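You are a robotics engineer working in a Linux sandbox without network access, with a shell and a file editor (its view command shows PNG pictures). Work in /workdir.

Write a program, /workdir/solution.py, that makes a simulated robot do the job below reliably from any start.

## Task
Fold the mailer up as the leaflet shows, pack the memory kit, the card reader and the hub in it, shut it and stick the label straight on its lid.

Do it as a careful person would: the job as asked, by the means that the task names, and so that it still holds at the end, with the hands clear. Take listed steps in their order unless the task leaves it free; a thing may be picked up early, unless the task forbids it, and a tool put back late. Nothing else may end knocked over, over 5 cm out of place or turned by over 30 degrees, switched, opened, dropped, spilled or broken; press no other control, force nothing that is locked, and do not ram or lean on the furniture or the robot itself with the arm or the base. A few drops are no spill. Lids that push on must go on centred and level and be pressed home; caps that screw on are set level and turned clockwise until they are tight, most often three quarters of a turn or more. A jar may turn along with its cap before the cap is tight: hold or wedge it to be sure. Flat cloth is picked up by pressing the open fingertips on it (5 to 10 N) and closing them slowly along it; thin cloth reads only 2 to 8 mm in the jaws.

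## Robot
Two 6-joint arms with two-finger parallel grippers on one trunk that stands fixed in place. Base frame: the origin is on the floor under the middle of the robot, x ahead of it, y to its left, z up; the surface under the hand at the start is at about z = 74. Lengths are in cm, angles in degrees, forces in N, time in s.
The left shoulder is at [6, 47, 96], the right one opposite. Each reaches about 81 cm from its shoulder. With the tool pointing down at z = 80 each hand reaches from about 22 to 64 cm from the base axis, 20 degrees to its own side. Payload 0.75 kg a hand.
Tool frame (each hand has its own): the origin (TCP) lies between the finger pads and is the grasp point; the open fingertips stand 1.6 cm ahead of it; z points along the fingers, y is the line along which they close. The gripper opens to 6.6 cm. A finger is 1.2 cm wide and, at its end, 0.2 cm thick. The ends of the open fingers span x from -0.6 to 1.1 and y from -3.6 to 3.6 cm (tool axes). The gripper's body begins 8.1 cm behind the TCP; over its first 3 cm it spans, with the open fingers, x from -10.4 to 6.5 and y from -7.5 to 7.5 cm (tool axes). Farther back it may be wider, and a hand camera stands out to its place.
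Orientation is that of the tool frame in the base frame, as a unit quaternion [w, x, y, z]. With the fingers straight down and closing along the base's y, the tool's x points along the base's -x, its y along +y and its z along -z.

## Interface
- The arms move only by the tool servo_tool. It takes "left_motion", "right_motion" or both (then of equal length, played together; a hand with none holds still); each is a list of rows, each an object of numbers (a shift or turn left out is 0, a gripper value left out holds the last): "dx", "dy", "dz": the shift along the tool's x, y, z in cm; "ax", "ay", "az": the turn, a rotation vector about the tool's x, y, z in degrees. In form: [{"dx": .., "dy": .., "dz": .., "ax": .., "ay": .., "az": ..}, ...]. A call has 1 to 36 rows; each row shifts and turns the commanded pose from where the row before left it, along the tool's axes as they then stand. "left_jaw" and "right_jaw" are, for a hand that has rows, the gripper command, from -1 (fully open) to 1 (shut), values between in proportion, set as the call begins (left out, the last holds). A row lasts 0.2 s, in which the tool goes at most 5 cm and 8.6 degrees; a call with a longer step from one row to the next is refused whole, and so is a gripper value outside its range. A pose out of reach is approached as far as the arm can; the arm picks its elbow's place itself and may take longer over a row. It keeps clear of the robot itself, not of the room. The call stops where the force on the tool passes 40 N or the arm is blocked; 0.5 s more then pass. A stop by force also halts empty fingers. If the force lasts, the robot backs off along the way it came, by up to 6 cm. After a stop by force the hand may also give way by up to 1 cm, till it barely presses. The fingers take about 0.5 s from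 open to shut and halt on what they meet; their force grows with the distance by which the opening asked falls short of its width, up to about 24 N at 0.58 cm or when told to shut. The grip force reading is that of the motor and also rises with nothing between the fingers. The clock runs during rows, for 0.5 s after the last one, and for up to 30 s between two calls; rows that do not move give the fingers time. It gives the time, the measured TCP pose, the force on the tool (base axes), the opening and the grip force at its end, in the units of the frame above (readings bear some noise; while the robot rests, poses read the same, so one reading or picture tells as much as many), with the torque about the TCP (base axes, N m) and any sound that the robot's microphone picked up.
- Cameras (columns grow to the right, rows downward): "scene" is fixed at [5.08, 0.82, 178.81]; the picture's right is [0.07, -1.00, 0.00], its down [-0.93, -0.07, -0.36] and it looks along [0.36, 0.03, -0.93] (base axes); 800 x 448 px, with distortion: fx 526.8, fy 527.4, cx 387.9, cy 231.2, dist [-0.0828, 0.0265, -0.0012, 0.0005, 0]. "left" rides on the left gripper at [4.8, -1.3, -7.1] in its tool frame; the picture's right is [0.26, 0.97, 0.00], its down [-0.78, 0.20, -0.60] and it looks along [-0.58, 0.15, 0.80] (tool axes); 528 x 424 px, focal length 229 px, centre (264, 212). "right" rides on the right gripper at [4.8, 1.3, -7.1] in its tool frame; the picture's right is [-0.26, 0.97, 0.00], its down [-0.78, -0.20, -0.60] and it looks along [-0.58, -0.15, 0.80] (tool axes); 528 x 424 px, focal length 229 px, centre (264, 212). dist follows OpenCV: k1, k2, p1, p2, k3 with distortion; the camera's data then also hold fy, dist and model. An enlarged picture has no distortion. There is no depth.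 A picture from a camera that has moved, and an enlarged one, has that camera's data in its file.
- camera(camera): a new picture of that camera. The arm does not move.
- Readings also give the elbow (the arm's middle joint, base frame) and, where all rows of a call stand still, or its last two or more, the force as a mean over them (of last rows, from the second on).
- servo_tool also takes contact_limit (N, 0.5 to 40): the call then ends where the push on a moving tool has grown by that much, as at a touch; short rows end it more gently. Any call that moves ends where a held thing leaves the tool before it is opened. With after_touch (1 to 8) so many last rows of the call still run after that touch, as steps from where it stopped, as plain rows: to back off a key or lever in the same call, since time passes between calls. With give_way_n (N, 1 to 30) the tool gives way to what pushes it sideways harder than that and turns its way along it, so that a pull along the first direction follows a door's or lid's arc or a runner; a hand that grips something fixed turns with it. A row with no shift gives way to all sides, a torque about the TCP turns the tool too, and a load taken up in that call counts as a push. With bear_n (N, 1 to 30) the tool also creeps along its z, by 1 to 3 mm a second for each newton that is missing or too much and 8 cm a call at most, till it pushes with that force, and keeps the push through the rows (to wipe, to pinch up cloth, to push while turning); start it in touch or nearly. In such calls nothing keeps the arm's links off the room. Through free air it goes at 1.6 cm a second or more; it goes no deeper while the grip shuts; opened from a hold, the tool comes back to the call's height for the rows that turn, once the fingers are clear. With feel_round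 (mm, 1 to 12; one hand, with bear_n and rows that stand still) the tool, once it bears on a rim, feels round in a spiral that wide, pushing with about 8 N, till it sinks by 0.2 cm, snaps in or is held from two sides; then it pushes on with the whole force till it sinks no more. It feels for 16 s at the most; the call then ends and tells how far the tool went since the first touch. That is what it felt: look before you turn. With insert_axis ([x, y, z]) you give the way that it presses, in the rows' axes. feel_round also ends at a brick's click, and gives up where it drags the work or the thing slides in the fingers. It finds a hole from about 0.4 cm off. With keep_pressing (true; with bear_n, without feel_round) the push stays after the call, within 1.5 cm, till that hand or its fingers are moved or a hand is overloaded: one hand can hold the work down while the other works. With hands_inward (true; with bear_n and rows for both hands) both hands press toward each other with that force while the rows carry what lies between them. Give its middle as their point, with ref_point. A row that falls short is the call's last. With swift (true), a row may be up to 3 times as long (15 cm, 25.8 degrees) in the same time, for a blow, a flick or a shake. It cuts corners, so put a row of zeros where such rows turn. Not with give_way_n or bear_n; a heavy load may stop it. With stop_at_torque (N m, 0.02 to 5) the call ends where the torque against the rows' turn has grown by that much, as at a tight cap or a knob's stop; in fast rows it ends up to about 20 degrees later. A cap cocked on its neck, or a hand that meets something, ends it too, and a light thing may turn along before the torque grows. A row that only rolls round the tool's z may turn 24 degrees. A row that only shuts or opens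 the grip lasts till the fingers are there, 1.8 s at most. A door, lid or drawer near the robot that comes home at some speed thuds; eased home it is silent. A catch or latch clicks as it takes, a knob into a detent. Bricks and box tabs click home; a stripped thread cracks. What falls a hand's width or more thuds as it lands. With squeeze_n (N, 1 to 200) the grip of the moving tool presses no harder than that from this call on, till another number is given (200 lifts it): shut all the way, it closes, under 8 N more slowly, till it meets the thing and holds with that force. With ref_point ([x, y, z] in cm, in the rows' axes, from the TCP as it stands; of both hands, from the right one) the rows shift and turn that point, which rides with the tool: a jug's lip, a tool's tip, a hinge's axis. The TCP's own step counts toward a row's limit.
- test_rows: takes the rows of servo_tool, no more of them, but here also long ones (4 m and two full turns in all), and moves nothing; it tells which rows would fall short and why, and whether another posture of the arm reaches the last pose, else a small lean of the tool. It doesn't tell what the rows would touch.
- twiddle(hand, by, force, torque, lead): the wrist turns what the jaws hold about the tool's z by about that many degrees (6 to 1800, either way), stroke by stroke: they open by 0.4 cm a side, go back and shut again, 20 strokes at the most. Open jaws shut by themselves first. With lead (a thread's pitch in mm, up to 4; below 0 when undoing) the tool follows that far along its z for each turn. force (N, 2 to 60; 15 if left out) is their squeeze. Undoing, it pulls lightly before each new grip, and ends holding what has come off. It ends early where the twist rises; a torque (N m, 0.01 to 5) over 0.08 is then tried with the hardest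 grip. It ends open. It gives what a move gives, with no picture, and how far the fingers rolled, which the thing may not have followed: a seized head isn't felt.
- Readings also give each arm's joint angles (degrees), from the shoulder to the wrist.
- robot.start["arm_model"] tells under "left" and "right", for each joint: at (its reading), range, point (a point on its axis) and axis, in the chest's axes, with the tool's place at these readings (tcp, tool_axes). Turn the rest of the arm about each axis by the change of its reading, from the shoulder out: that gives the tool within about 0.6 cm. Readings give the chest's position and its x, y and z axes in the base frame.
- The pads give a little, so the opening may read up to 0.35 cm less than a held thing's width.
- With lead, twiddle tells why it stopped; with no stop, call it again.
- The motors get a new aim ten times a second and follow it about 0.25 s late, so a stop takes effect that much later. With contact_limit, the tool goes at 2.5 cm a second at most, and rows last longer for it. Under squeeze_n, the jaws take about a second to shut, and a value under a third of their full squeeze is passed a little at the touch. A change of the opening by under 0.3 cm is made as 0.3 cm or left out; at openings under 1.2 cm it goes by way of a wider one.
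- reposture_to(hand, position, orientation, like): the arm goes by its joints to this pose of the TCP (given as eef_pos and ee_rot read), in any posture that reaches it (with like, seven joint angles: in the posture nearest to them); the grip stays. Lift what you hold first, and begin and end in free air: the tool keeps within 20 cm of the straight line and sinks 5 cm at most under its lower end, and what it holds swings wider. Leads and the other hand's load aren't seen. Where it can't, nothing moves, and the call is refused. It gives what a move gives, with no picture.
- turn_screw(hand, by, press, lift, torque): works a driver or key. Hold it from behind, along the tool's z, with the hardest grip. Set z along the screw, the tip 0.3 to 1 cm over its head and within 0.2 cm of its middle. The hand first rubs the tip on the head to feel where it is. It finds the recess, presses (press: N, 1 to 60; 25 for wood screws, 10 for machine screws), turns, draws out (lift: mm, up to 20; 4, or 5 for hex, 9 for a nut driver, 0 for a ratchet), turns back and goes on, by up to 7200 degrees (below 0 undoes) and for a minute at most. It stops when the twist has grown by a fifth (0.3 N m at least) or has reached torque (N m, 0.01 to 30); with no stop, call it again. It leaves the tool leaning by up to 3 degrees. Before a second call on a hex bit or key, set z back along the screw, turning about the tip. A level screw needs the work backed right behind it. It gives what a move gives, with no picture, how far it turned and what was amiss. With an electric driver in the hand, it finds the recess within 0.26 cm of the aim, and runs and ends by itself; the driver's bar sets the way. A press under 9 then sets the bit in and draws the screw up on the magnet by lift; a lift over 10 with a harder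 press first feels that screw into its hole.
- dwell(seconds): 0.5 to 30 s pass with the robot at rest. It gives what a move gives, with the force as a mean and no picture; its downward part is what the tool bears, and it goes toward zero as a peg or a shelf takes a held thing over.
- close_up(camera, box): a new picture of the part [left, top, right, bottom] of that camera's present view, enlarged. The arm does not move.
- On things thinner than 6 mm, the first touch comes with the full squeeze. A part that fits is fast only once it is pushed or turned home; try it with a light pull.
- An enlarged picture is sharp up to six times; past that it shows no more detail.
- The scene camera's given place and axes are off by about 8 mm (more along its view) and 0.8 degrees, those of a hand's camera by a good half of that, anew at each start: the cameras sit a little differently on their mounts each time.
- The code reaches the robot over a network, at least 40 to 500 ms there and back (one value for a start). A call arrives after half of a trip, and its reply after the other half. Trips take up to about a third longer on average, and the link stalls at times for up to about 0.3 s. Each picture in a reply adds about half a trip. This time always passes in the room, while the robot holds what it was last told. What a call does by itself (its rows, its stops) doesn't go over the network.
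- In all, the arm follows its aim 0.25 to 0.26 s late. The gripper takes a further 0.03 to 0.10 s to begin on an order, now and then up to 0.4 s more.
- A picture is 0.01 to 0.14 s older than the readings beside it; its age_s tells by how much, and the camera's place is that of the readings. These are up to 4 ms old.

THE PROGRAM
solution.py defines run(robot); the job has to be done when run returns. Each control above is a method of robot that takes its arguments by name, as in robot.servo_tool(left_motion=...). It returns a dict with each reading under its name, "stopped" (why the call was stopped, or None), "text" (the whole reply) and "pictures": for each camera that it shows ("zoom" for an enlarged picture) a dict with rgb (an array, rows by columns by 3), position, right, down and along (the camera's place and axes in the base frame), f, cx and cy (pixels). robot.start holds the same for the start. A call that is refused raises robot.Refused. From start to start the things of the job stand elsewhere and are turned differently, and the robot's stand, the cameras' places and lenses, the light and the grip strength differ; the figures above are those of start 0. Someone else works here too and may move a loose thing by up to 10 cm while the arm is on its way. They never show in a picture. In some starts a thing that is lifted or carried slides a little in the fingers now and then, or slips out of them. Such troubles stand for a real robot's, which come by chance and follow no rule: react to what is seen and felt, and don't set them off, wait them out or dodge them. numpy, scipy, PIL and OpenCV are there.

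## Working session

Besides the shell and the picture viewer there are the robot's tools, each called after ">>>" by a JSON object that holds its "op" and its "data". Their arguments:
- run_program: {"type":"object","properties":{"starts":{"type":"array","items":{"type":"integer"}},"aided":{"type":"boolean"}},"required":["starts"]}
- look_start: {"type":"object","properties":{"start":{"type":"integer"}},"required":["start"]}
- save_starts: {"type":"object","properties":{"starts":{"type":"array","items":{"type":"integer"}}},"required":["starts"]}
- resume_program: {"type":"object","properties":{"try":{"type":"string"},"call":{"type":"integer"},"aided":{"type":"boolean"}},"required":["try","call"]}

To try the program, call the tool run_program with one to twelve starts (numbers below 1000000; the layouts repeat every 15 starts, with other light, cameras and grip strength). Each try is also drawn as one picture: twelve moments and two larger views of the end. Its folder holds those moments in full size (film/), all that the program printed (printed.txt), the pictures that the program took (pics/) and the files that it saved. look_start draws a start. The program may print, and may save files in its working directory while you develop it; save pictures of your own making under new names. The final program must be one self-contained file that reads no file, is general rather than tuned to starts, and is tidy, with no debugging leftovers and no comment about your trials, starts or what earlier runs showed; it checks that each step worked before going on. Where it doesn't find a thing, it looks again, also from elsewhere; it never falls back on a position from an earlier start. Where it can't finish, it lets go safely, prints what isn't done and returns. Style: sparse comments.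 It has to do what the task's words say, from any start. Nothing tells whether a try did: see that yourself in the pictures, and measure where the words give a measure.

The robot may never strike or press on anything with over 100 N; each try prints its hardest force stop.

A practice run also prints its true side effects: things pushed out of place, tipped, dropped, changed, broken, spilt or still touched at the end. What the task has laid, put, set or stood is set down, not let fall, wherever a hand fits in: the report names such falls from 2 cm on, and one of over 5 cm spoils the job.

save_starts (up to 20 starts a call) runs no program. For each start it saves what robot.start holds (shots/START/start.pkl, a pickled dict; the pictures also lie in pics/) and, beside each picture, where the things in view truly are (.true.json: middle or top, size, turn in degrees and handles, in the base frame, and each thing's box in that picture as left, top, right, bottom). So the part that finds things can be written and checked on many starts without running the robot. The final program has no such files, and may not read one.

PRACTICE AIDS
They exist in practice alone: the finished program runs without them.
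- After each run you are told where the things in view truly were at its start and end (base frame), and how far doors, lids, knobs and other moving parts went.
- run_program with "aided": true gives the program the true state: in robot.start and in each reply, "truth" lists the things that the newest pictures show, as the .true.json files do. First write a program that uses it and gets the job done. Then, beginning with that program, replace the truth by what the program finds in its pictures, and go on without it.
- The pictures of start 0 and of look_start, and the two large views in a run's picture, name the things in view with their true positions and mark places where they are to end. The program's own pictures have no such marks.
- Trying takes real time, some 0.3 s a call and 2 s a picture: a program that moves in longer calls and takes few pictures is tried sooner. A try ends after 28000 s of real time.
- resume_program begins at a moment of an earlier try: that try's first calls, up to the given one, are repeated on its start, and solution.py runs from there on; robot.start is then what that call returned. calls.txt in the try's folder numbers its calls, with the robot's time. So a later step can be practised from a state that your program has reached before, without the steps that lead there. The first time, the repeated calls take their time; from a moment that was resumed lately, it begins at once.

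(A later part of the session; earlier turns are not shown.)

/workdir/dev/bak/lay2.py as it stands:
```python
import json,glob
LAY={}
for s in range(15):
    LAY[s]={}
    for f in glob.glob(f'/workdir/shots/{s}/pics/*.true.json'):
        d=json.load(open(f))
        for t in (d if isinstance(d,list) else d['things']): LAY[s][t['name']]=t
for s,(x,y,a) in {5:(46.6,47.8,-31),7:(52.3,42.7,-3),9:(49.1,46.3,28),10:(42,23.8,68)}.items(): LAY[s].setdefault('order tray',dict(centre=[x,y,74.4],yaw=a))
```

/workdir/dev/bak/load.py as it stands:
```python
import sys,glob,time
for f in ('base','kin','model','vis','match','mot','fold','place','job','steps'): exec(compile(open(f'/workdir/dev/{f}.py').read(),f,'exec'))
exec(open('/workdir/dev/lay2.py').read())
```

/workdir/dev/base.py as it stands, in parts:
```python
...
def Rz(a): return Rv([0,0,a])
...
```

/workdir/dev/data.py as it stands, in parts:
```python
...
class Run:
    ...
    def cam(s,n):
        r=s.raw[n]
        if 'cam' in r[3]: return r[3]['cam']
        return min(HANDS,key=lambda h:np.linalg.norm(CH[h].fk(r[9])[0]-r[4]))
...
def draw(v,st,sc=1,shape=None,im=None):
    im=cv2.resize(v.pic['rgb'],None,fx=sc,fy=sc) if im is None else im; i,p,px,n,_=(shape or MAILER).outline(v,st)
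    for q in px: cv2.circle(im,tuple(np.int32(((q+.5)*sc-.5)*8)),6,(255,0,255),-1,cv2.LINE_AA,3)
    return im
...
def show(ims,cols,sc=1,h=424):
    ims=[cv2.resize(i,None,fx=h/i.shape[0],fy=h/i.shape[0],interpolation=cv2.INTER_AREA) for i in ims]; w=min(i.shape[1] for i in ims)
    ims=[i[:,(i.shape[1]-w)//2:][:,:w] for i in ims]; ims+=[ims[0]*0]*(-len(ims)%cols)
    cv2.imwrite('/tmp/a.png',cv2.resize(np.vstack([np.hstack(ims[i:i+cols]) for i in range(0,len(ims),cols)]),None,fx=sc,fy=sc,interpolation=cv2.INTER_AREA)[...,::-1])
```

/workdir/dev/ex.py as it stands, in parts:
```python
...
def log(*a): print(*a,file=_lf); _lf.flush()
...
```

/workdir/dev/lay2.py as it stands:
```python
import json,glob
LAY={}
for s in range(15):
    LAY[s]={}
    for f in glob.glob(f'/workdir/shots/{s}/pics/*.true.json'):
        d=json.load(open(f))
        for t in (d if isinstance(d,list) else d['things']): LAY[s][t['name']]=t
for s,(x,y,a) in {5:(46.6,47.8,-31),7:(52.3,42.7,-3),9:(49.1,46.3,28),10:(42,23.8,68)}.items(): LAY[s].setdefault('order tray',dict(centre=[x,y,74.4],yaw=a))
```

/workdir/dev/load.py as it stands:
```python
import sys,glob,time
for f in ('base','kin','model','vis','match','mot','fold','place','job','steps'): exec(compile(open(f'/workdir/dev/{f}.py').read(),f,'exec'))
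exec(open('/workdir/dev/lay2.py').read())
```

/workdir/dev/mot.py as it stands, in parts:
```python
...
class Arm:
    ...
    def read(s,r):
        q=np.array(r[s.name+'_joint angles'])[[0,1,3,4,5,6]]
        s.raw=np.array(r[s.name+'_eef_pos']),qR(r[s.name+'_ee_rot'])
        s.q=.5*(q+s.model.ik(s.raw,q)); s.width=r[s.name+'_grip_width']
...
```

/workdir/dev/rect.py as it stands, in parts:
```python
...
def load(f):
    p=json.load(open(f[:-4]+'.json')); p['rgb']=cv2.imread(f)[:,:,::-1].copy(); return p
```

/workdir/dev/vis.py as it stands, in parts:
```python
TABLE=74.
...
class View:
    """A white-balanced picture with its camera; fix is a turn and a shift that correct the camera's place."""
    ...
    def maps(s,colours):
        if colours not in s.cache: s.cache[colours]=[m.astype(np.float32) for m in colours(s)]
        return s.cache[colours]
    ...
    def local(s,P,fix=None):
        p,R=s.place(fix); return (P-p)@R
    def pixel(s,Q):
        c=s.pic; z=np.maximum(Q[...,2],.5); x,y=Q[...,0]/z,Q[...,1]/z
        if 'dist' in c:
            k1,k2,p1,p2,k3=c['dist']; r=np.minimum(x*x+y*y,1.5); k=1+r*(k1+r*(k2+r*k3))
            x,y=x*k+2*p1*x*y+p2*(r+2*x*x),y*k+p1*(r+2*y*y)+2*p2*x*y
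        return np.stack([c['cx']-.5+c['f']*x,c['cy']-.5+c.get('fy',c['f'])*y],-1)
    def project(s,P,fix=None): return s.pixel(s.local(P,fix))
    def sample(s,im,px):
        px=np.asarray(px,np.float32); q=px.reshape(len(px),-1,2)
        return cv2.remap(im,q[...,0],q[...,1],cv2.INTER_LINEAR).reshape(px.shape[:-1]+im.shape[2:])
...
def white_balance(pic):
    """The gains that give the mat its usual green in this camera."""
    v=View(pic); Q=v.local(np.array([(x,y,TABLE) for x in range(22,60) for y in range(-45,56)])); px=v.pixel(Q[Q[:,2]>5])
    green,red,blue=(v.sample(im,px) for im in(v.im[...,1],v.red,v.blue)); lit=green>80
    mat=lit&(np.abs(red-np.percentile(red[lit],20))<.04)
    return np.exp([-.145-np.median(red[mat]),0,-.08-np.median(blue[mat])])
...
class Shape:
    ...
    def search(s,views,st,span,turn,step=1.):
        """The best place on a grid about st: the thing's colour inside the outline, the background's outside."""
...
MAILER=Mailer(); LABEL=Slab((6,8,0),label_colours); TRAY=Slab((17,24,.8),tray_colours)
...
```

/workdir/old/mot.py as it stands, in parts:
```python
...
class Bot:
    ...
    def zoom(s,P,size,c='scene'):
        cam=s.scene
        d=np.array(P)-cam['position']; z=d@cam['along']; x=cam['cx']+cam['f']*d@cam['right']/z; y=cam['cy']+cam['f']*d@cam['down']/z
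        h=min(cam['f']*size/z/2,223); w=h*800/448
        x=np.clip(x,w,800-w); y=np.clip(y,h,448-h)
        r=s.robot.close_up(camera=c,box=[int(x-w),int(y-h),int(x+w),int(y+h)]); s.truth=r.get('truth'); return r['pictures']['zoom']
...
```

```bash
cd /workdir/dev; cat q.sh s.sh; ls ../runs | grep 081; ls ../runs/081_start45* ../runs/081_start45*/pics; cat ../runs/081_start58*/log.txt | head -30
```

```text
# q.sh run regex [width]: compact log
for d in $(ls -d /workdir/runs/$1*); do echo "## $(basename $d)"; grep -E "${2:-.}" $d/log.txt | sed -E 's/, 74\.[12]//; s/, 0\) /) /; s/; the commanded pose.*//; s/ stopped in row [0-9]+//; s/\.0\)/)/' | cut -c1-${3:-170}; done
# s.sh run: step sequences and endings
for d in $(ls -d /workdir/runs/$1*); do echo "$(basename $d | cut -c10-): $(grep -E '^==' $d/log.txt | sed -E 's/== [0-9]+ \[([0-9]+)\].*/\1/' | tr '\n' ' ') $(grep -E 'DONE|STUCK|ERROR' $d/log.txt | cut -c1-80)"; done
081_start45
081_start47
081_start48
081_start51
081_start52
081_start54
081_start56
081_start57
081_start58
081_start59
../runs/081_start45:
calls.txt
data.pkl
film
film.png
log.txt
pics
printed.txt
solution.py

../runs/081_start45/pics:
000_left.json
000_left.png
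000_right.json
000_right.png
000_scene.json
000_scene.png
002_scene.json
002_scene.png
004_scene.json
004_scene.png
006_scene.json
006_scene.png
calibrate False x=36.0 y=4.0 yaw=-90.0 (41.7, 14.4, 74.1, -57.0, 0) [0. 0. 0. 0. 0. 0.]
calibrate False x=36.0 y=4.0 yaw=-90.0 (41.7, 14.4, 74.1, -57.0, 0) [0. 0. 0. 0. 0. 0.]
calibrate False x=36.0 y=4.0 yaw=-90.0 (41.7, 14.4, 74.1, -57.0, 0) [0. 0. 0. 0. 0. 0.]
STUCK the hands do not see the mailer well enough
```

```bash
cd /workdir/dev; sh q.sh 081_start52 '.' 200 | tail -45
```

```text
   fit in_hand hub x=31.6 y=9.3 z=82.4 yaw=90.9 pitch=1 43 0.68 true (31.7, 9.0, 83.3, -90.0, 0)
   fit locate hub x=31.4 y=8.7 yaw=-87.9 z=77.5 28 0.41 true (31.4, 8.7, 78.3, -90.0, 0)
  pack t1024 (31.6, 8.9, -90) d(-0.2 0.5 0.4)
== 22 [15] shutting the lid call 663 t1024
   seat right other width 6.61 lag [ 0.02 -0.05  0.04]
  shut t1075 (39.5, 8.7, -106) d(-0.2 0.6 0.0) lid=(36) flap=61
== 23 [15] shutting the lid call 697 t1075
   move x=39.2 y=9.1 yaw=-98.0 > x=39.0 y=9.0 yaw=-90.0
   grip carry 0.00 [-0.1  0.1 -0.2]
  position t1091 (40.4, 2.9, -109) d(-0.1 0.5 0.4) front=(90) lid=42
   move x=39.1 y=5.7 yaw=-99.3 > x=38.0 y=8.0 yaw=-90.0
   grip carry 0.00 [-0.   0.  -0.1]
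  position t1107 (44.0, 0.7, -121) d(-0.2 0.6 0.4) front=91
   move x=40.0 y=9.0 yaw=-105.3 > x=40.0 y=9.0 yaw=-90.0
   grip carry 0.00 [0.  0.6 0.9]
  position t1122 (43.5, -4.2, -119) d(-0.1 0.5 -0.0) front=91 lid=49
   seat right other width 6.61 lag [0.14 0.1  0.02]
  shut t1170 (41.7, -5.9, -116) d(-0.0 0.5 -0.2) lid=92(84) flap=(89) topR=94(90) innerR=85(98)
== 24 [15] shutting the lid call 768 t1170
   move x=37.8 y=-2.2 yaw=-103.1 > x=34.0 y=1.0 yaw=-90.0
   grip carry 0.19 [-0.9  0.4  1.5]
  !! 776 carry (right hand): the held thing left the tool
  position t1192 (36.3, -1.9, 79.5, -104.0, 89) d(-1.0 0.9 2.2) front=(89) lid=(56) innerR=85(99)
   seat right other width 6.61 lag [0.08 0.21 0.54]
  !! 805 shut (left hand): the force on the tool passed its limit at 40 N 
  shut t1239 (36.9, -0.6, 79.5, -103.0, 89) d(-1.2 0.8 0.6) lid=(53) flap=(93) innerR=85(98)
== 25 [15] shutting the lid call 821 t1239
   move x=34.9 y=0.6 yaw=-96.2 > x=34.0 y=1.0 yaw=-90.0
  !! 825 carry (left hand): the force on the tool passed its limit at 40 N 
  !! 826 carry (left hand): the force on the tool passed its limit at 40 N 
   grip carry 0.00 [0.  0.3 0.3]
  position t1258 (38.1, -2.4, 79.5, -103.0, 89) d(-1.1 0.8 1) front=(89) innerR=85(99)
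   move x=35.5 y=-0.3 yaw=-96.0 > x=34.0 y=1.0 yaw=-90.0
  !! 840 carry (right hand): the force on the tool passed its limit at 41 N 
  !! 841 carry (right hand): the force on the tool passed its limit at 40 N 
   grip carry 0.00 [-0.   0.3  0.3]
  position t1275 (39.2, -0.3, 79.5, -103.0, 90) d(-1.2 0.8 2) front=(89) innerR=85(100)
   seat right other width 6.61 lag [0.07 0.22 0.52]
  !! 870 shut (left hand): the force on the tool passed its limit at 40 N 
  shut t1322 (40.1, 1.5, 79.5, -101.0, 90) d(-1.2 0.9 0.3) lid=(58) flap=(94) innerR=86(98)
== 26 [15] shutting the lid call 886 t1322
   seat right other width 6.61 lag [ 0.14 -0.11  0.15]
  !! 905 shut (left hand): the force on the tool passed its limit at 40 N 
  shut t1369 (41.0, 3.1, 79.5, -101.0, 90) d(-1.2 0.8 0.2) lid=(50) flap=(94) innerR=86(97)
STUCK shutting the lid did not work
```

```bash
cd /workdir/dev; cat mont.py; python - <<'E'
import cv2,numpy as np
a=[cv2.imread(f'/workdir/runs/081_start{n}/pics/'+f) for n,f in((45,'002_scene.png'),(57,'002_scene.png'))]
import glob
f=sorted(glob.glob('/workdir/runs/081_start58/pics/*'))[:40]; print([x.split('/')[-1] for x in f if x.endswith('png')])
a.append(cv2.imread('/workdir/runs/081_start58/pics/002_scene.png'))
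z=[x for x in f if 'zoom' in x and x.endswith('png')][0]
a.append(cv2.resize(cv2.imread(z),(800,448)))
cv2.imwrite('/tmp/a.png',np.vstack([np.hstack(a[:2]),np.hstack(a[2:])]))
E
```

```text
import sys
from PIL import Image, ImageDraw
# usage: mont.py out cols scale files...
out,cols,sc=sys.argv[1],int(sys.argv[2]),float(sys.argv[3])
fs=sys.argv[4:]
ims=[Image.open(f).convert('RGB') for f in fs]
ims=[i.resize((int(i.width*sc),int(i.height*sc)),Image.LANCZOS) for i in ims]
w=max(i.width for i in ims);h=max(i.height for i in ims)
W=Image.new('RGB',(w*cols,h*((len(ims)+cols-1)//cols)))
d=ImageDraw.Draw(W)
for k,i in enumerate(ims):
    W.paste(i,((k%cols)*w,(k//cols)*h)); d.text(((k%cols)*w+3,(k//cols)*h+3),fs[k].split('/')[-1][:-4],fill=(255,0,255))
W.save(out)
['000_left.png', '000_right.png', '000_scene.png', '002_scene.png', '003_zoom.png', '005_left.png', '006_right.png', '009_left.png', '010_right.png', '012_left.png', '013_right.png', '016_left.png', '017_right.png', '019_left.png', '020_right.png', '023_left.png', '024_right.png', '026_left.png', '027_right.png', '030_left.png']
```

View /tmp/a.png

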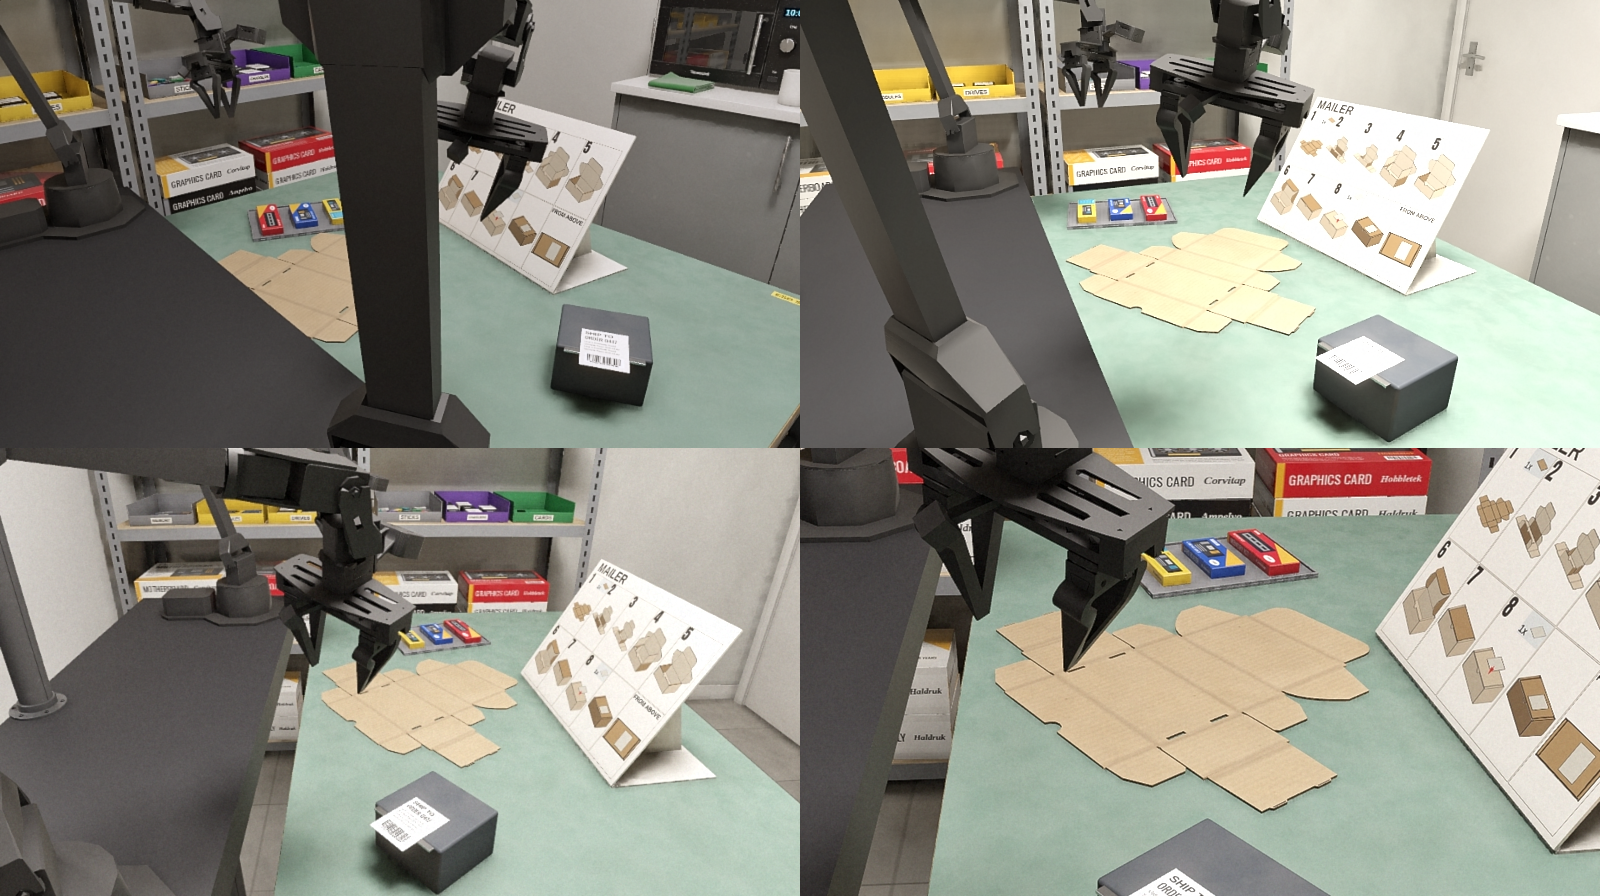

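```bash
cd /workdir/dev; ls ../shots | tr '\n' ' '; cat data.py; python - <<'E'
import json,glob
for f in sorted(glob.glob('/workdir/runs/08[01]_*/pics/000_scene.json')+glob.glob('/workdir/runs/07[6-9]_*/pics/000_scene.json')):
    j=json.load(open(f)); print(f.split('/')[3],j['position'],j['along'],j['f'])
E
```

```text
0 1 10 11 12 13 14 2 3 4 5 6 7 8 9 exec(open('/workdir/dev/load.py').read())
import os,json
ST=pickle.load(open('/workdir/shots/3/start.pkl','rb')); CH={h:Chain(ST['arm_model'][h],np.array(ST['chest position'])) for h in HANDS}
def records(path):
    f=open(path,'rb')
    while True:
        try: yield pickle.load(f)
        except EOFError: return
class Run:
    def __init__(s,name):
        s.dir=glob.glob('/workdir/runs/%s*'%name)[0]; s.name=s.dir.split('/')[-1]; R=list(records(s.dir+'/data.pkl')); s.raw={r[1]:r for r in R if r[0]=='view'}
        s.obs=[SimpleNamespace(why=r[1],views=r[2],st=r[3],exp=r[4],true=r[5],seen=r[6]) for r in R if r[0]=='obs']; s.slabs=[r for r in R if r[0]=='slab']; s.all=R
        S=pickle.load(open('/workdir/shots/%d/start.pkl'%(int(s.name.split('start')[1])%15),'rb'))['pictures']
        s.gain={}
        for c in('scene','left','right'):
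            d=json.load(open(s.dir+'/pics/000_%s.json'%c)) if os.path.exists(s.dir+'/pics/000_%s.json'%c) else None
            s.gain[c]=white_balance({**d,'rgb':cv2.imread(s.dir+'/pics/000_%s.png'%c)[...,::-1]} if d else S[c])
    def view(s,n):
        _,_,why,pic,pos0,R0,pivot,fix,sd,q=s.raw[n]; cam='scene' if q is None else s.cam(n); v=View({**pic,'rgb':cv2.imdecode(pic['rgb'],1)},s.gain[cam]); v.cam=cam; v.pos0,v.R0,v.pivot,v.fix,v.sd,v.q,v.n=pos0,R0,pivot,fix.copy(),sd,q,n; L=[r for r in s.all if r[0]=='state'][0][2]['label']; v.fill(v.hidden,FEEDER@Rz(L['yaw']).T+[L['x'],L['y'],TABLE]); return v
    def cam(s,n):
        r=s.raw[n]
        if 'cam' in r[3]: return r[3]['cam']
        return min(HANDS,key=lambda h:np.linalg.norm(CH[h].fk(r[9])[0]-r[4]))
    def views(s,o): return [s.view(n) for n in o.views]
def draw(v,st,sc=1,shape=None,im=None):
    im=cv2.resize(v.pic['rgb'],None,fx=sc,fy=sc) if im is None else im; i,p,px,n,_=(shape or MAILER).outline(v,st)
    for q in px: cv2.circle(im,tuple(np.int32(((q+.5)*sc-.5)*8)),6,(255,0,255),-1,cv2.LINE_AA,3)
    return im
def wire(v,st,im=None):
    im=v.pic['rgb'].copy() if im is None else im
    for A,R,t in zip(MAILER.parts,*MAILER.frames(st)): cv2.polylines(im,[np.int32(v.project(np.c_[A,np.full(len(A),.15)]@R.T+t)*8)],True,(255,0,255),1,cv2.LINE_AA,3)
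    return im
def show(ims,cols,sc=1,h=424):
    ims=[cv2.resize(i,None,fx=h/i.shape[0],fy=h/i.shape[0],interpolation=cv2.INTER_AREA) for i in ims]; w=min(i.shape[1] for i in ims)
    ims=[i[:,(i.shape[1]-w)//2:][:,:w] for i in ims]; ims+=[ims[0]*0]*(-len(ims)%cols)
    cv2.imwrite('/tmp/a.png',cv2.resize(np.vstack([np.hstack(ims[i:i+cols]) for i in range(0,len(ims),cols)]),None,fx=sc,fy=sc,interpolation=cv2.INTER_AREA)[...,::-1])
079_start10 [12.94, -87.24, 110.97] [0.3201, 0.9087, -0.2679] 570.5
079_start15 [15.75, 89.1, 114.75] [0.2473, -0.8906, -0.3816] 531.9
079_start16 [5.9, 85.46, 121.71] [0.4031, -0.8079, -0.4299] 553.5
079_start19 [-3.46, 100.73, 122.8] [0.4037, -0.8017, -0.4408] 458.4
079_start20 [17.46, -71.85, 114.08] [0.2626, 0.9121, -0.3148] 570.5
079_start23 [5.45, 72.83, 124.71] [0.4939, -0.7326, -0.4683] 570.5
080_start31 [24.26, -114.66, 127.15] [0.1463, 0.9385, -0.3127] 570.5
080_start33 [5.12, -110.73, 142.4] [0.2684, 0.8666, -0.4207] 570.5
080_start36 [9.59, 93.75, 129.34] [0.2969, -0.7942, -0.5301] 479.8
080_start38 [-14.44, 60.48, 123.81] [0.6355, -0.6639, -0.394] 570.5
080_start39 [23.79, 86.22, 151.58] [0.2018, -0.6991, -0.686] 382.7
080_start41 [13.97, -79.66, 108.48] [0.3305, 0.9165, -0.2255] 570.5
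080_start42 [39.04, -78.36, 128.92] [0.0111, 0.8701, -0.4927] 482.4
080_start44 [-29.84, -42.25, 128.45] [0.724, 0.5534, -0.4119] 570.5
081_start45 [-12.93, -68.04, 125.66] [0.5856, 0.6967, -0.4144] 570.5
081_start47 [27.86, 34.38, 187.32] [0.1409, -0.2139, -0.9666] 340.0
081_start48 [5.67, -83.44, 107.4] [0.4419, 0.8747, -0.1991] 570.5
081_start51 [12.61, 101.21, 109.5] [0.2834, -0.9044, -0.3188] 570.5
081_start52 [7.75, -73.94, 114.91] [0.3484, 0.8844, -0.3105] 570.5
081_start54 [0.85, 94.3, 120.21] [0.4819, -0.7867, -0.3858] 519.2
081_start56 [29.86, -79.06, 123.54] [0.15, 0.8896, -0.4314] 528.9
081_start57 [8.66, -77.6, 116.86] [0.3269, 0.8743, -0.3589] 570.5
081_start58 [33.74, -77.75, 125.65] [0.0565, 0.894, -0.4444] 526.7
081_start59 [-34.87, -34.67, 128.57] [0.7716, 0.4862, -0.4103] 570.5
```

>>> {"op": "save_starts", "data": {"starts": [60,61,62,63,64,65,66,67,68,69,70,71,72,73,74,75,76,77,78,79]}}

```text
shots/60: start.pkl, pics/000_scene.true.json, pics/000_right.true.json, pics/000_left.true.json
shots/61: start.pkl, pics/000_scene.true.json, pics/000_right.true.json, pics/000_left.true.json
shots/62: start.pkl, pics/000_scene.true.json, pics/000_right.true.json, pics/000_left.true.json
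shots/63: start.pkl, pics/000_scene.true.json, pics/000_right.true.json, pics/000_left.true.json
shots/64: start.pkl, pics/000_scene.true.json, pics/000_right.true.json, pics/000_left.true.json
shots/65: start.pkl, pics/000_scene.true.json, pics/000_right.true.json, pics/000_left.true.json
shots/66: start.pkl, pics/000_scene.true.json, pics/000_right.true.json, pics/000_left.true.json
shots/67: start.pkl, pics/000_scene.true.json, pics/000_right.true.json, pics/000_left.true.json
shots/68: start.pkl, pics/000_scene.true.json, pics/000_right.true.json, pics/000_left.true.json
shots/69: start.pkl, pics/000_scene.true.json, pics/000_right.true.json, pics/000_left.true.json
shots/70: start.pkl, pics/000_scene.true.json, pics/000_right.true.json, pics/000_left.true.json
shots/71: start.pkl, pics/000_scene.true.json, pics/000_right.true.json, pics/000_left.true.json
shots/72: start.pkl, pics/000_scene.true.json, pics/000_right.true.json, pics/000_left.true.json
shots/73: start.pkl, pics/000_scene.true.json, pics/000_right.true.json, pics/000_left.true.json
shots/74: start.pkl, pics/000_scene.true.json, pics/000_right.true.json, pics/000_left.true.json
shots/75: start.pkl, pics/000_scene.true.json, pics/000_right.true.json, pics/000_left.true.json
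shots/76: start.pkl, pics/000_scene.true.json, pics/000_right.true.json, pics/000_left.true.json
shots/77: start.pkl, pics/000_scene.true.json, pics/000_right.true.json, pics/000_left.true.json
shots/78: start.pkl, pics/000_scene.true.json, pics/000_right.true.json, pics/000_left.true.json
shots/79: start.pkl, pics/000_scene.true.json, pics/000_right.true.json, pics/000_left.true.json
```

```bash
cd /workdir/dev; python mont.py /tmp/a.png 5 0.42 $(for i in $(seq 60 79); do echo ../shots/$i/pics/000_scene.png; done); python mont.py /tmp/b.png 8 0.38 $(for i in $(seq 60 79); do echo ../shots/$i/pics/000_left.png ../shots/$i/pics/000_right.png; done)
```

```text
(no output)
```

View /tmp/a.png

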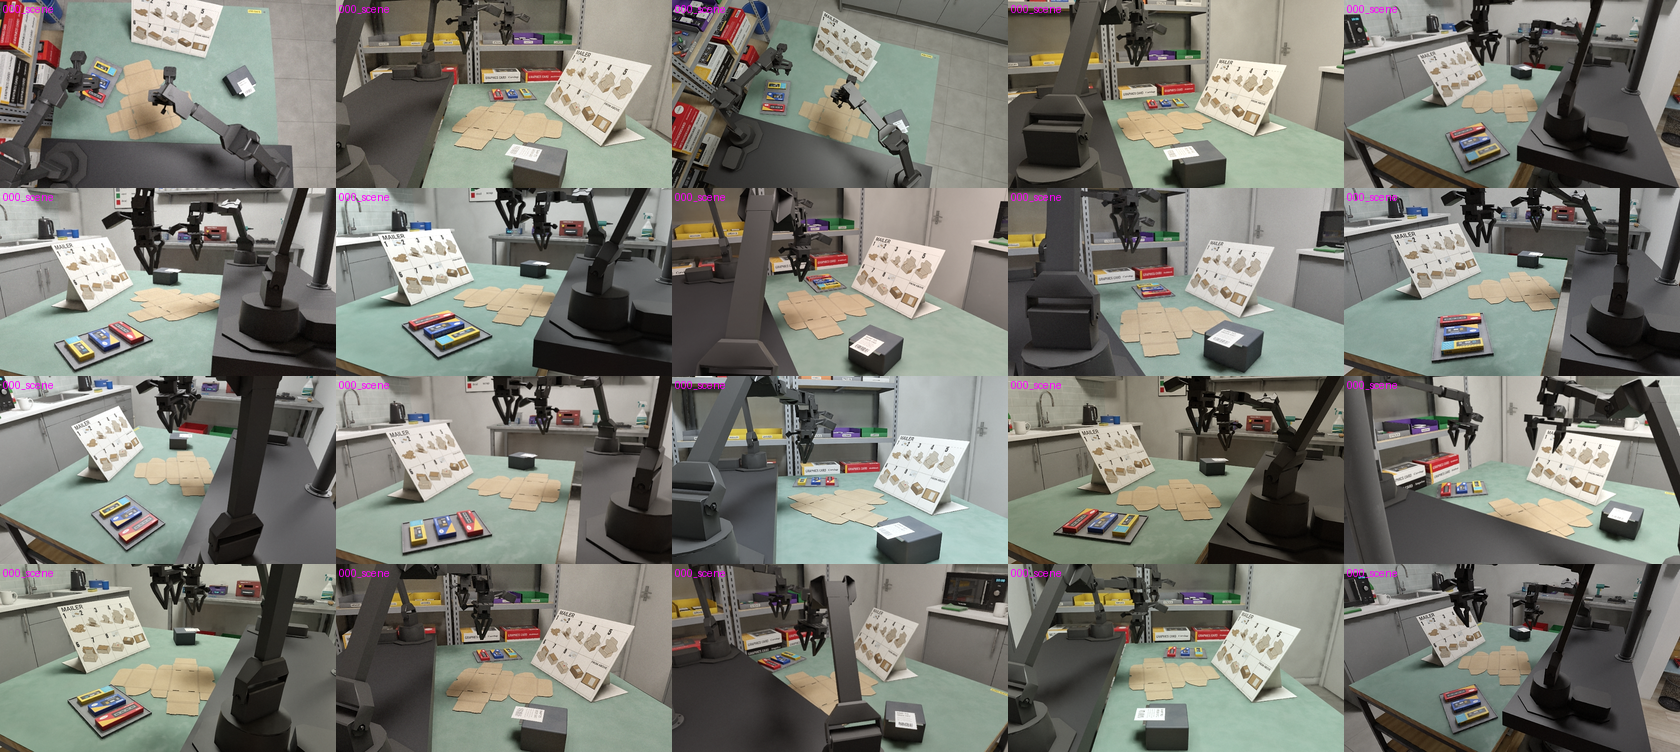

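View /tmp/b.png

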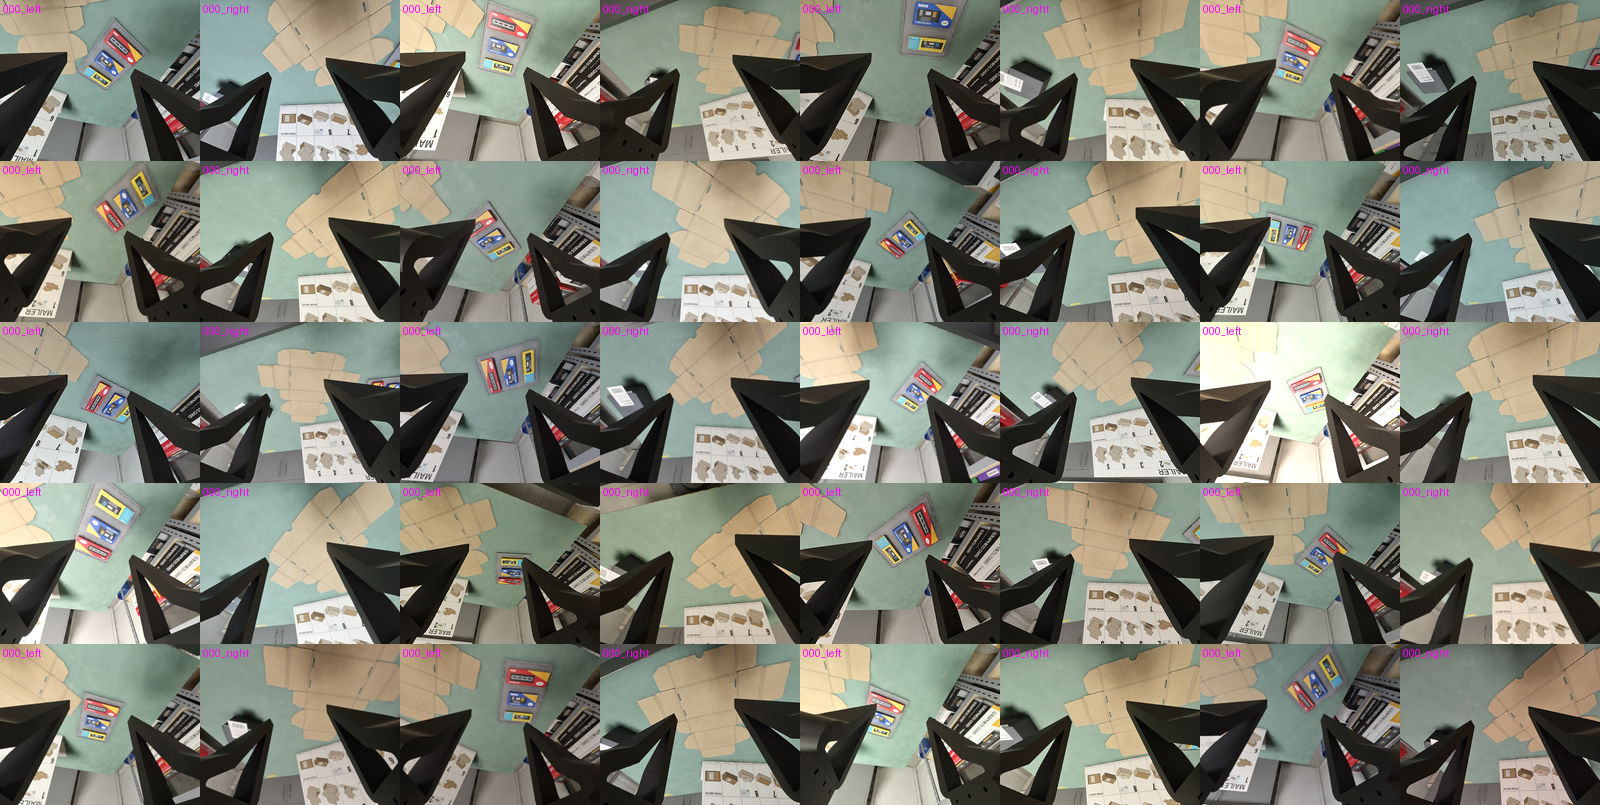

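>>> {"op": "save_starts", "data": {"starts": [80,81,82,83,84,85,86,87,88,89,90,91,92,93,94,95,96,97,98,99]}}

```text
shots/80: start.pkl, pics/000_scene.true.json, pics/000_right.true.json, pics/000_left.true.json
shots/81: start.pkl, pics/000_scene.true.json, pics/000_right.true.json, pics/000_left.true.json
shots/82: start.pkl, pics/000_scene.true.json, pics/000_right.true.json, pics/000_left.true.json
shots/83: start.pkl, pics/000_scene.true.json, pics/000_right.true.json, pics/000_left.true.json
shots/84: start.pkl, pics/000_scene.true.json, pics/000_right.true.json, pics/000_left.true.json
shots/85: start.pkl, pics/000_scene.true.json, pics/000_right.true.json, pics/000_left.true.json
shots/86: start.pkl, pics/000_scene.true.json, pics/000_right.true.json, pics/000_left.true.json
shots/87: start.pkl, pics/000_scene.true.json, pics/000_right.true.json, pics/000_left.true.json
shots/88: start.pkl, pics/000_scene.true.json, pics/000_right.true.json, pics/000_left.true.json
shots/89: start.pkl, pics/000_scene.true.json, pics/000_right.true.json, pics/000_left.true.json
shots/90: start.pkl, pics/000_scene.true.json, pics/000_right.true.json, pics/000_left.true.json
shots/91: start.pkl, pics/000_scene.true.json, pics/000_right.true.json, pics/000_left.true.json
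shots/92: start.pkl, pics/000_scene.true.json, pics/000_right.true.json, pics/000_left.true.json
shots/93: start.pkl, pics/000_scene.true.json, pics/000_right.true.json, pics/000_left.true.json
shots/94: start.pkl, pics/000_scene.true.json, pics/000_right.true.json, pics/000_left.true.json
shots/95: start.pkl, pics/000_scene.true.json, pics/000_right.true.json, pics/000_left.true.json
shots/96: start.pkl, pics/000_scene.true.json, pics/000_right.true.json, pics/000_left.true.json
shots/97: start.pkl, pics/000_scene.true.json, pics/000_right.true.json, pics/000_left.true.json
shots/98: start.pkl, pics/000_scene.true.json, pics/000_right.true.json, pics/000_left.true.json
shots/99: start.pkl, pics/000_scene.true.json, pics/000_right.true.json, pics/000_left.true.json
```

>>> {"op": "save_starts", "data": {"starts": [100,101,102,103,104,105,106,107,108,109,110,111,112,113,114,115,116,117,118,119]}}

```text
shots/100: start.pkl, pics/000_scene.true.json, pics/000_right.true.json, pics/000_left.true.json
shots/101: start.pkl, pics/000_scene.true.json, pics/000_right.true.json, pics/000_left.true.json
shots/102: start.pkl, pics/000_scene.true.json, pics/000_right.true.json, pics/000_left.true.json
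shots/103: start.pkl, pics/000_scene.true.json, pics/000_right.true.json, pics/000_left.true.json
shots/104: start.pkl, pics/000_scene.true.json, pics/000_right.true.json, pics/000_left.true.json
shots/105: start.pkl, pics/000_scene.true.json, pics/000_right.true.json, pics/000_left.true.json
shots/106: start.pkl, pics/000_scene.true.json, pics/000_right.true.json, pics/000_left.true.json
shots/107: start.pkl, pics/000_scene.true.json, pics/000_right.true.json, pics/000_left.true.json
shots/108: start.pkl, pics/000_scene.true.json, pics/000_right.true.json, pics/000_left.true.json
shots/109: start.pkl, pics/000_scene.true.json, pics/000_right.true.json, pics/000_left.true.json
shots/110: start.pkl, pics/000_scene.true.json, pics/000_right.true.json, pics/000_left.true.json
shots/111: start.pkl, pics/000_scene.true.json, pics/000_right.true.json, pics/000_left.true.json
shots/112: start.pkl, pics/000_scene.true.json, pics/000_right.true.json, pics/000_left.true.json
shots/113: start.pkl, pics/000_scene.true.json, pics/000_right.true.json, pics/000_left.true.json
shots/114: start.pkl, pics/000_scene.true.json, pics/000_right.true.json, pics/000_left.true.json
shots/115: start.pkl, pics/000_scene.true.json, pics/000_right.true.json, pics/000_left.true.json
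shots/116: start.pkl, pics/000_scene.true.json, pics/000_right.true.json, pics/000_left.true.json
shots/117: start.pkl, pics/000_scene.true.json, pics/000_right.true.json, pics/000_left.true.json
shots/118: start.pkl, pics/000_scene.true.json, pics/000_right.true.json, pics/000_left.true.json
shots/119: start.pkl, pics/000_scene.true.json, pics/000_right.true.json, pics/000_left.true.json
```

```bash
cd /workdir/dev; cat load.py; cat ../shots/72/pics/000_left.true.json | head -c 700; cat > c1.py <<'E'
exec(open('/workdir/dev/load.py').read())
import json
for n in list(range(15))+list(range(60,120)):
    S=pickle.load(open('/workdir/shots/%d/start.pkl'%n,'rb')); out=[]
    for c in('scene','left','right'):
        pic=S['pictures'][c]; v=View(pic); Q=v.local(np.array([(x,y,TABLE) for x in range(22,60) for y in range(-45,56)])); px=v.pixel(Q[Q[:,2]>5])
        rgb=v.sample(v.im,px); red=v.sample(v.red,px); lit=rgb[:,1]>80; mat=lit&(np.abs(red-np.percentile(red[lit],20))<.04)
        out.append((np.median(rgb[mat],0),np.mean(rgb[mat][:,1]>250),white_balance(pic)))
    if max(o[0][1] for o in out)>195 or min(o[0][1] for o in out)<110 or max(np.abs(np.log(o[2])).max() for o in out)>.14: print(n,*['%s %.2f %s |'%(o[0].round().astype(int),o[1],o[2][[0,2]]) for o in out])
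E
python c1.py
```

```text
import sys,glob,time
for f in ('base','kin','model','vis','match','mot','fold','place','job','steps'): exec(compile(open(f'/workdir/dev/{f}.py').read(),f,'exec'))
exec(open('/workdir/dev/lay2.py').read())
{"time_s": 0.0, "things": [{"name": "mailer", "centre": [38.7, 5.8, 74.1], "size": [18.6, 10.8, 0.3], "yaw": -56.0, "tilt": 0, "foot_top_z": [74.0, 74.3], "box": [0, 8, 30, 58]}, {"name": "memory kit", "centre": [45.8, 43.3, 75.2], "size": [14.0, 4.6, 1.6], "yaw": -101.0, "tilt": 0, "foot_top_z": [74.4, 76.0], "box": [198, 137, 294, 204]}, {"name": "mailer inside", "top": [39.1, 6.0, 74.3], "size": [14.2, 8.1], "yaw": -56.0}, {"name": "card reader", "centre": [38.3, 44.7, 75.2], "size": [11.0, 5.0, 1.6], "yaw": -101.0, "tilt": 0, "foot_top_z": [74.4, 76.0], "box": [226, 86, 316, 162]}, {"name": "hub", "centre": [30.9, 46.2, 75.2], "size": [12.0, 4.0, 1.6], "yaw": -101.0, "tilt": 0, "foot_top6 [187 200 184] 0.00 [0.92 1.  ] | [161 184 173] 0.00 [0.98 0.98] | [164 191 181] 0.00 [1.   0.97] |
10 [161 183 171] 0.00 [0.97 0.98] | [138 162 156] 0.00 [1.01 0.96] | [172 203 191] 0.00 [1.01 0.98] |
65 [184 207 195] 0.00 [0.97 0.98] | [144 162 149] 0.00 [0.97 1.  ] | [160 185 177] 0.00 [0.99 0.96] |
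71 [162 178 166] 0.00 [0.95 0.99] | [238 254 227] 0.68 [0.92 1.03] | [157 178 163] 0.00 [0.98 1.  ] |
72 [162 191 184] 0.00 [1.01 0.95] | [191 213 197] 0.00 [0.96 0.99] | [161 187 179] 0.00 [1.   0.96] |
83 [195 219 200] 0.00 [0.97 1.01] | [132 153 142] 0.00 [1.   0.99] | [163 184 168] 0.00 [0.97 1.01] |
85 [150 167 147] 0.00 [0.95 1.04] | [215 232 202] 0.13 [0.93 1.06] | [161 171 149] 0.00 [0.91 1.05] |
96 [169 196 190] 0.00 [0.99 0.95] | [177 200 187] 0.00 [0.97 0.99] | [163 181 169] 0.00 [0.95 0.98] |
97 [164 185 170] 0.00 [0.97 1.  ] | [159 178 162] 0.00 [0.96 1.01] | [183 205 193] 0.00 [0.96 0.98] |
99 [171 206 197] 0.00 [1.04 0.96] | [153 176 162] 0.00 [0.99 1.  ] | [190 217 200] 0.00 [0.98 1.  ] |
104 [175 201 196] 0.00 [0.99 0.95] | [155 176 162] 0.00 [0.98 1.  ] | [176 196 178] 0.00 [0.96 1.01] |
105 [183 206 194] 0.00 [0.97 0.98] | [148 167 148] 0.00 [0.97 1.03] | [168 184 168] 0.00 [0.94 1.01] |
111 [174 195 173] 0.00 [0.97 1.04] | [151 171 152] 0.00 [0.98 1.04] | [157 182 162] 0.00 [1.   1.03] |
118 [116 151 150] 0.00 [1.1  0.93] | [152 185 178] 0.00 [1.04 0.96] | [169 200 192] 0.00 [1.02 0.96] |
```

```bash
cd /workdir/dev; cat > c2.py <<'E'
exec(open('/workdir/dev/data.py').read())
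def pic(run,n): return {**json.load(open(f'/workdir/runs/{run}/pics/{n}.json')),'rgb':cv2.imread(f'/workdir/runs/{run}/pics/{n}.png')[...,::-1]}
ims=[]
for run,n in(('081_start57','002_scene'),('081_start58','003_zoom'),('081_start58','036_zoom')):
    if n=='036_zoom': n=sorted(glob.glob(f'/workdir/runs/{run}/pics/*zoom.png'))[1].split('/')[-1][:-4]
    g=white_balance(pic(run,'000_scene')); v=View(pic(run,n),g); c,m,_=v.maps(card_colours); print(g,v.level,v.pic['rgb'][290,370],v.pic['rgb'][370,420])
    ims+=[v.pic['rgb'],np.uint8(np.dstack([c,m,c*0])*255)]
show(ims,2,.8)
E
python c2.py; grep -c . ../runs/081_start58/calls.txt
```

```text
[0.97 1.   1.01] 254.03688 [254 252 207] [202 227 206]
[0.96 1.   1.  ] 186.60791 [121 116  95] [169 184 170]
[0.96 1.   1.  ] 186.87366 [119 112  92] [172 191 178]
84
```

View /tmp/a.png

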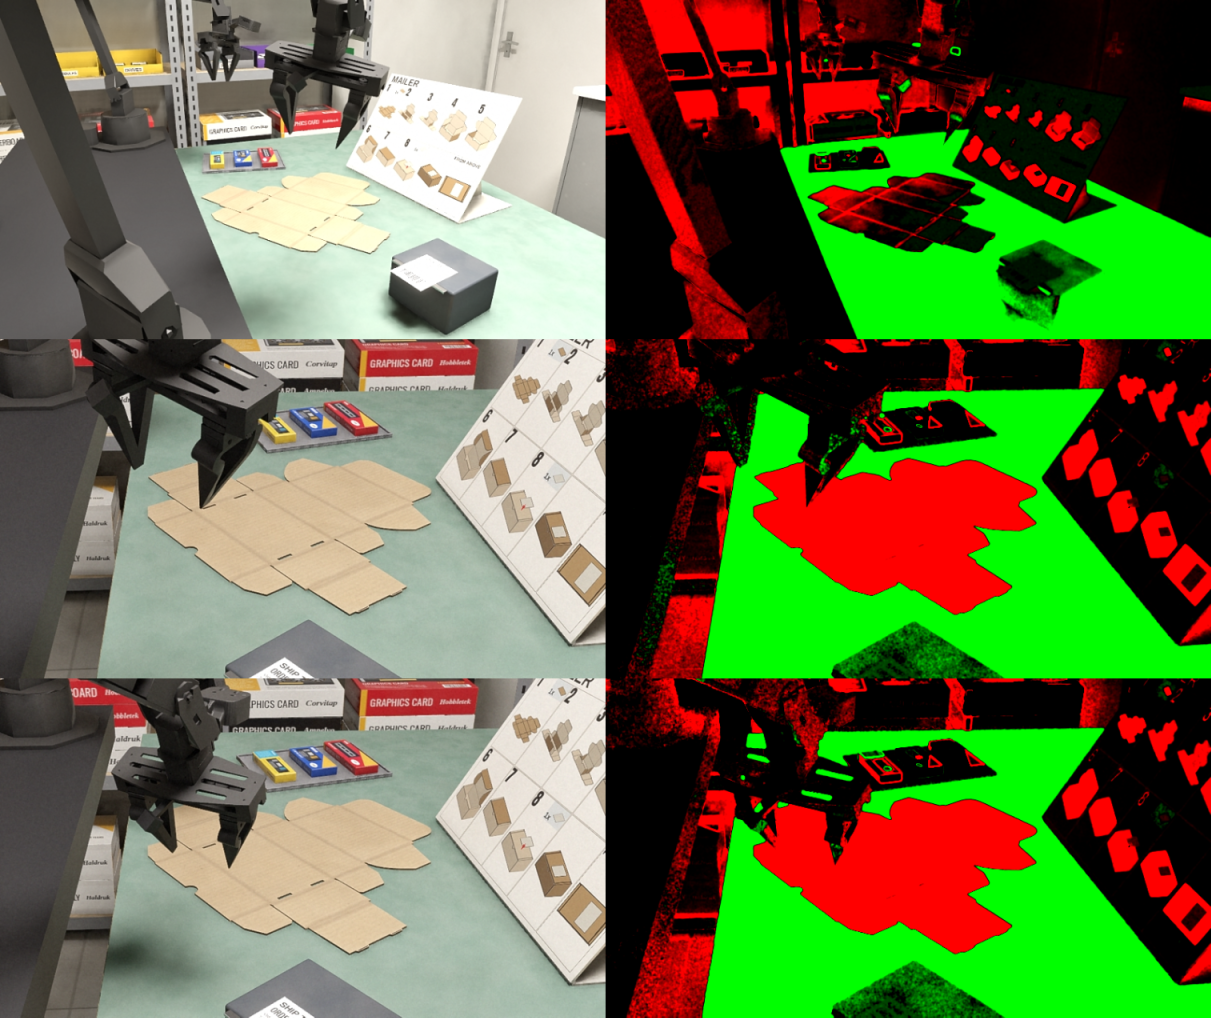

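```bash
cd /workdir/dev; cat > c3.py <<'E'
exec(open('/workdir/dev/data.py').read())
class R2(Run):
    def view(s,n):
        _,_,why,pic,pos0,R0,pivot,fix,sd,q=s.raw[n]; cam='scene' if q is None else s.cam(n); v=View({**pic,'rgb':cv2.imdecode(pic['rgb'],1)},s.gain[cam]); v.cam=cam; v.pos0,v.R0,v.pivot,v.fix,v.sd,v.q,v.n=pos0,R0,pivot,fix.copy(),sd,q,n; return v
if __name__=='__main__':
  r=R2('081_start58'); N=sorted(r.raw); V=[r.view(n) for n in N[:19]]
  st=MAILER.search([V[0]],dict(x=37,y=3,yaw=-90),22,60); print(st)
  st,fit=MAILER.fit([V[0]],st,dict(x=5,y=5,yaw=10),(10,6,4,3)); print(st,fit['hits'],fit['share'])
  centre=np.array([st['x'],st['y'],TABLE])+Rz(st['yaw'])@[0,7,0]
  for v in(V[1],V[18]): _,fit=MAILER.fit([v],st,{},(12,8,5,3)); print(fit['hits'],fit['share'],v.project(centre),v.fix)
  ims=[draw(V[1],st),draw(V[18],st)]
  for v in V[2:18]:
    v.sd=np.repeat((4,2),3); _,fit=MAILER.fit([v],st,{},(40,30,24,16,10,6,4,3)); print(v.cam,fit['hits'],'%.2f %.2f'%(fit['share'],fit['rms']),v.fix); ims.append(draw(v,st))
  show(ims,6,.5)
E
python c3.py
```

```text
{'x': np.float64(42.0), 'y': np.float64(14.0), 'yaw': np.float64(-57.0)}
{'x': 42.429809784406295, 'y': 14.58289541982245, 'yaw': -56.645749828122504} 280 0.9120521172638436
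295 0.9424920127795527 [394.34 228.07] [ 0.05 -0.5   0.02 -0.02 -0.12  0.29]
260 0.8253968253968254 [394.32 228.1 ] [ 0.06 -0.5   0.   -0.04 -0.11  0.26]
left 208 0.85 0.50 [-1.41 -2.46  2.7   1.18 -0.76 -0.54]
right 188 0.61 0.34 [-0.83  0.93  4.19  1.24  1.08 -0.19]
left 204 0.73 0.36 [-2.67 -1.41  2.35  0.92 -0.4  -0.25]
right 201 0.78 0.36 [-1.92  0.73  3.32  2.17  0.28 -0.27]
left 215 0.78 0.41 [ 0.34 -0.96  4.1   1.02  0.78 -0.63]
right 175 0.76 0.34 [-0.74 -0.22  3.12  2.23 -0.11 -0.35]
left 150 0.89 0.34 [ 0.78 -1.84  3.74  1.28  0.23 -0.51]
right 206 0.68 0.60 [-0.17 -0.61  3.65  1.32  1.11  0.32]
left 136 0.81 0.45 [ 0.16 -2.34  3.91  0.87 -0.56 -0.51]
right 210 0.84 0.42 [ 0.67 -0.67  4.05  0.32  0.95  0.37]
left 188 0.81 0.53 [-1.86 -2.87  2.63  0.78 -0.89 -0.38]
right 154 0.71 0.42 [-0.75  0.65  3.95 -0.02  0.44 -0.38]
left 162 0.70 0.52 [-1.81 -2.88  2.4   0.99 -0.82 -0.59]
right 230 0.73 0.41 [-0.62  1.68  3.76  0.78  0.98 -0.36]
left 216 0.81 0.48 [-1.27 -1.95  3.52  1.31 -0.13 -0.21]
right 185 0.62 0.60 [-1.31  0.04  3.38  1.77  0.86 -0.08]
```

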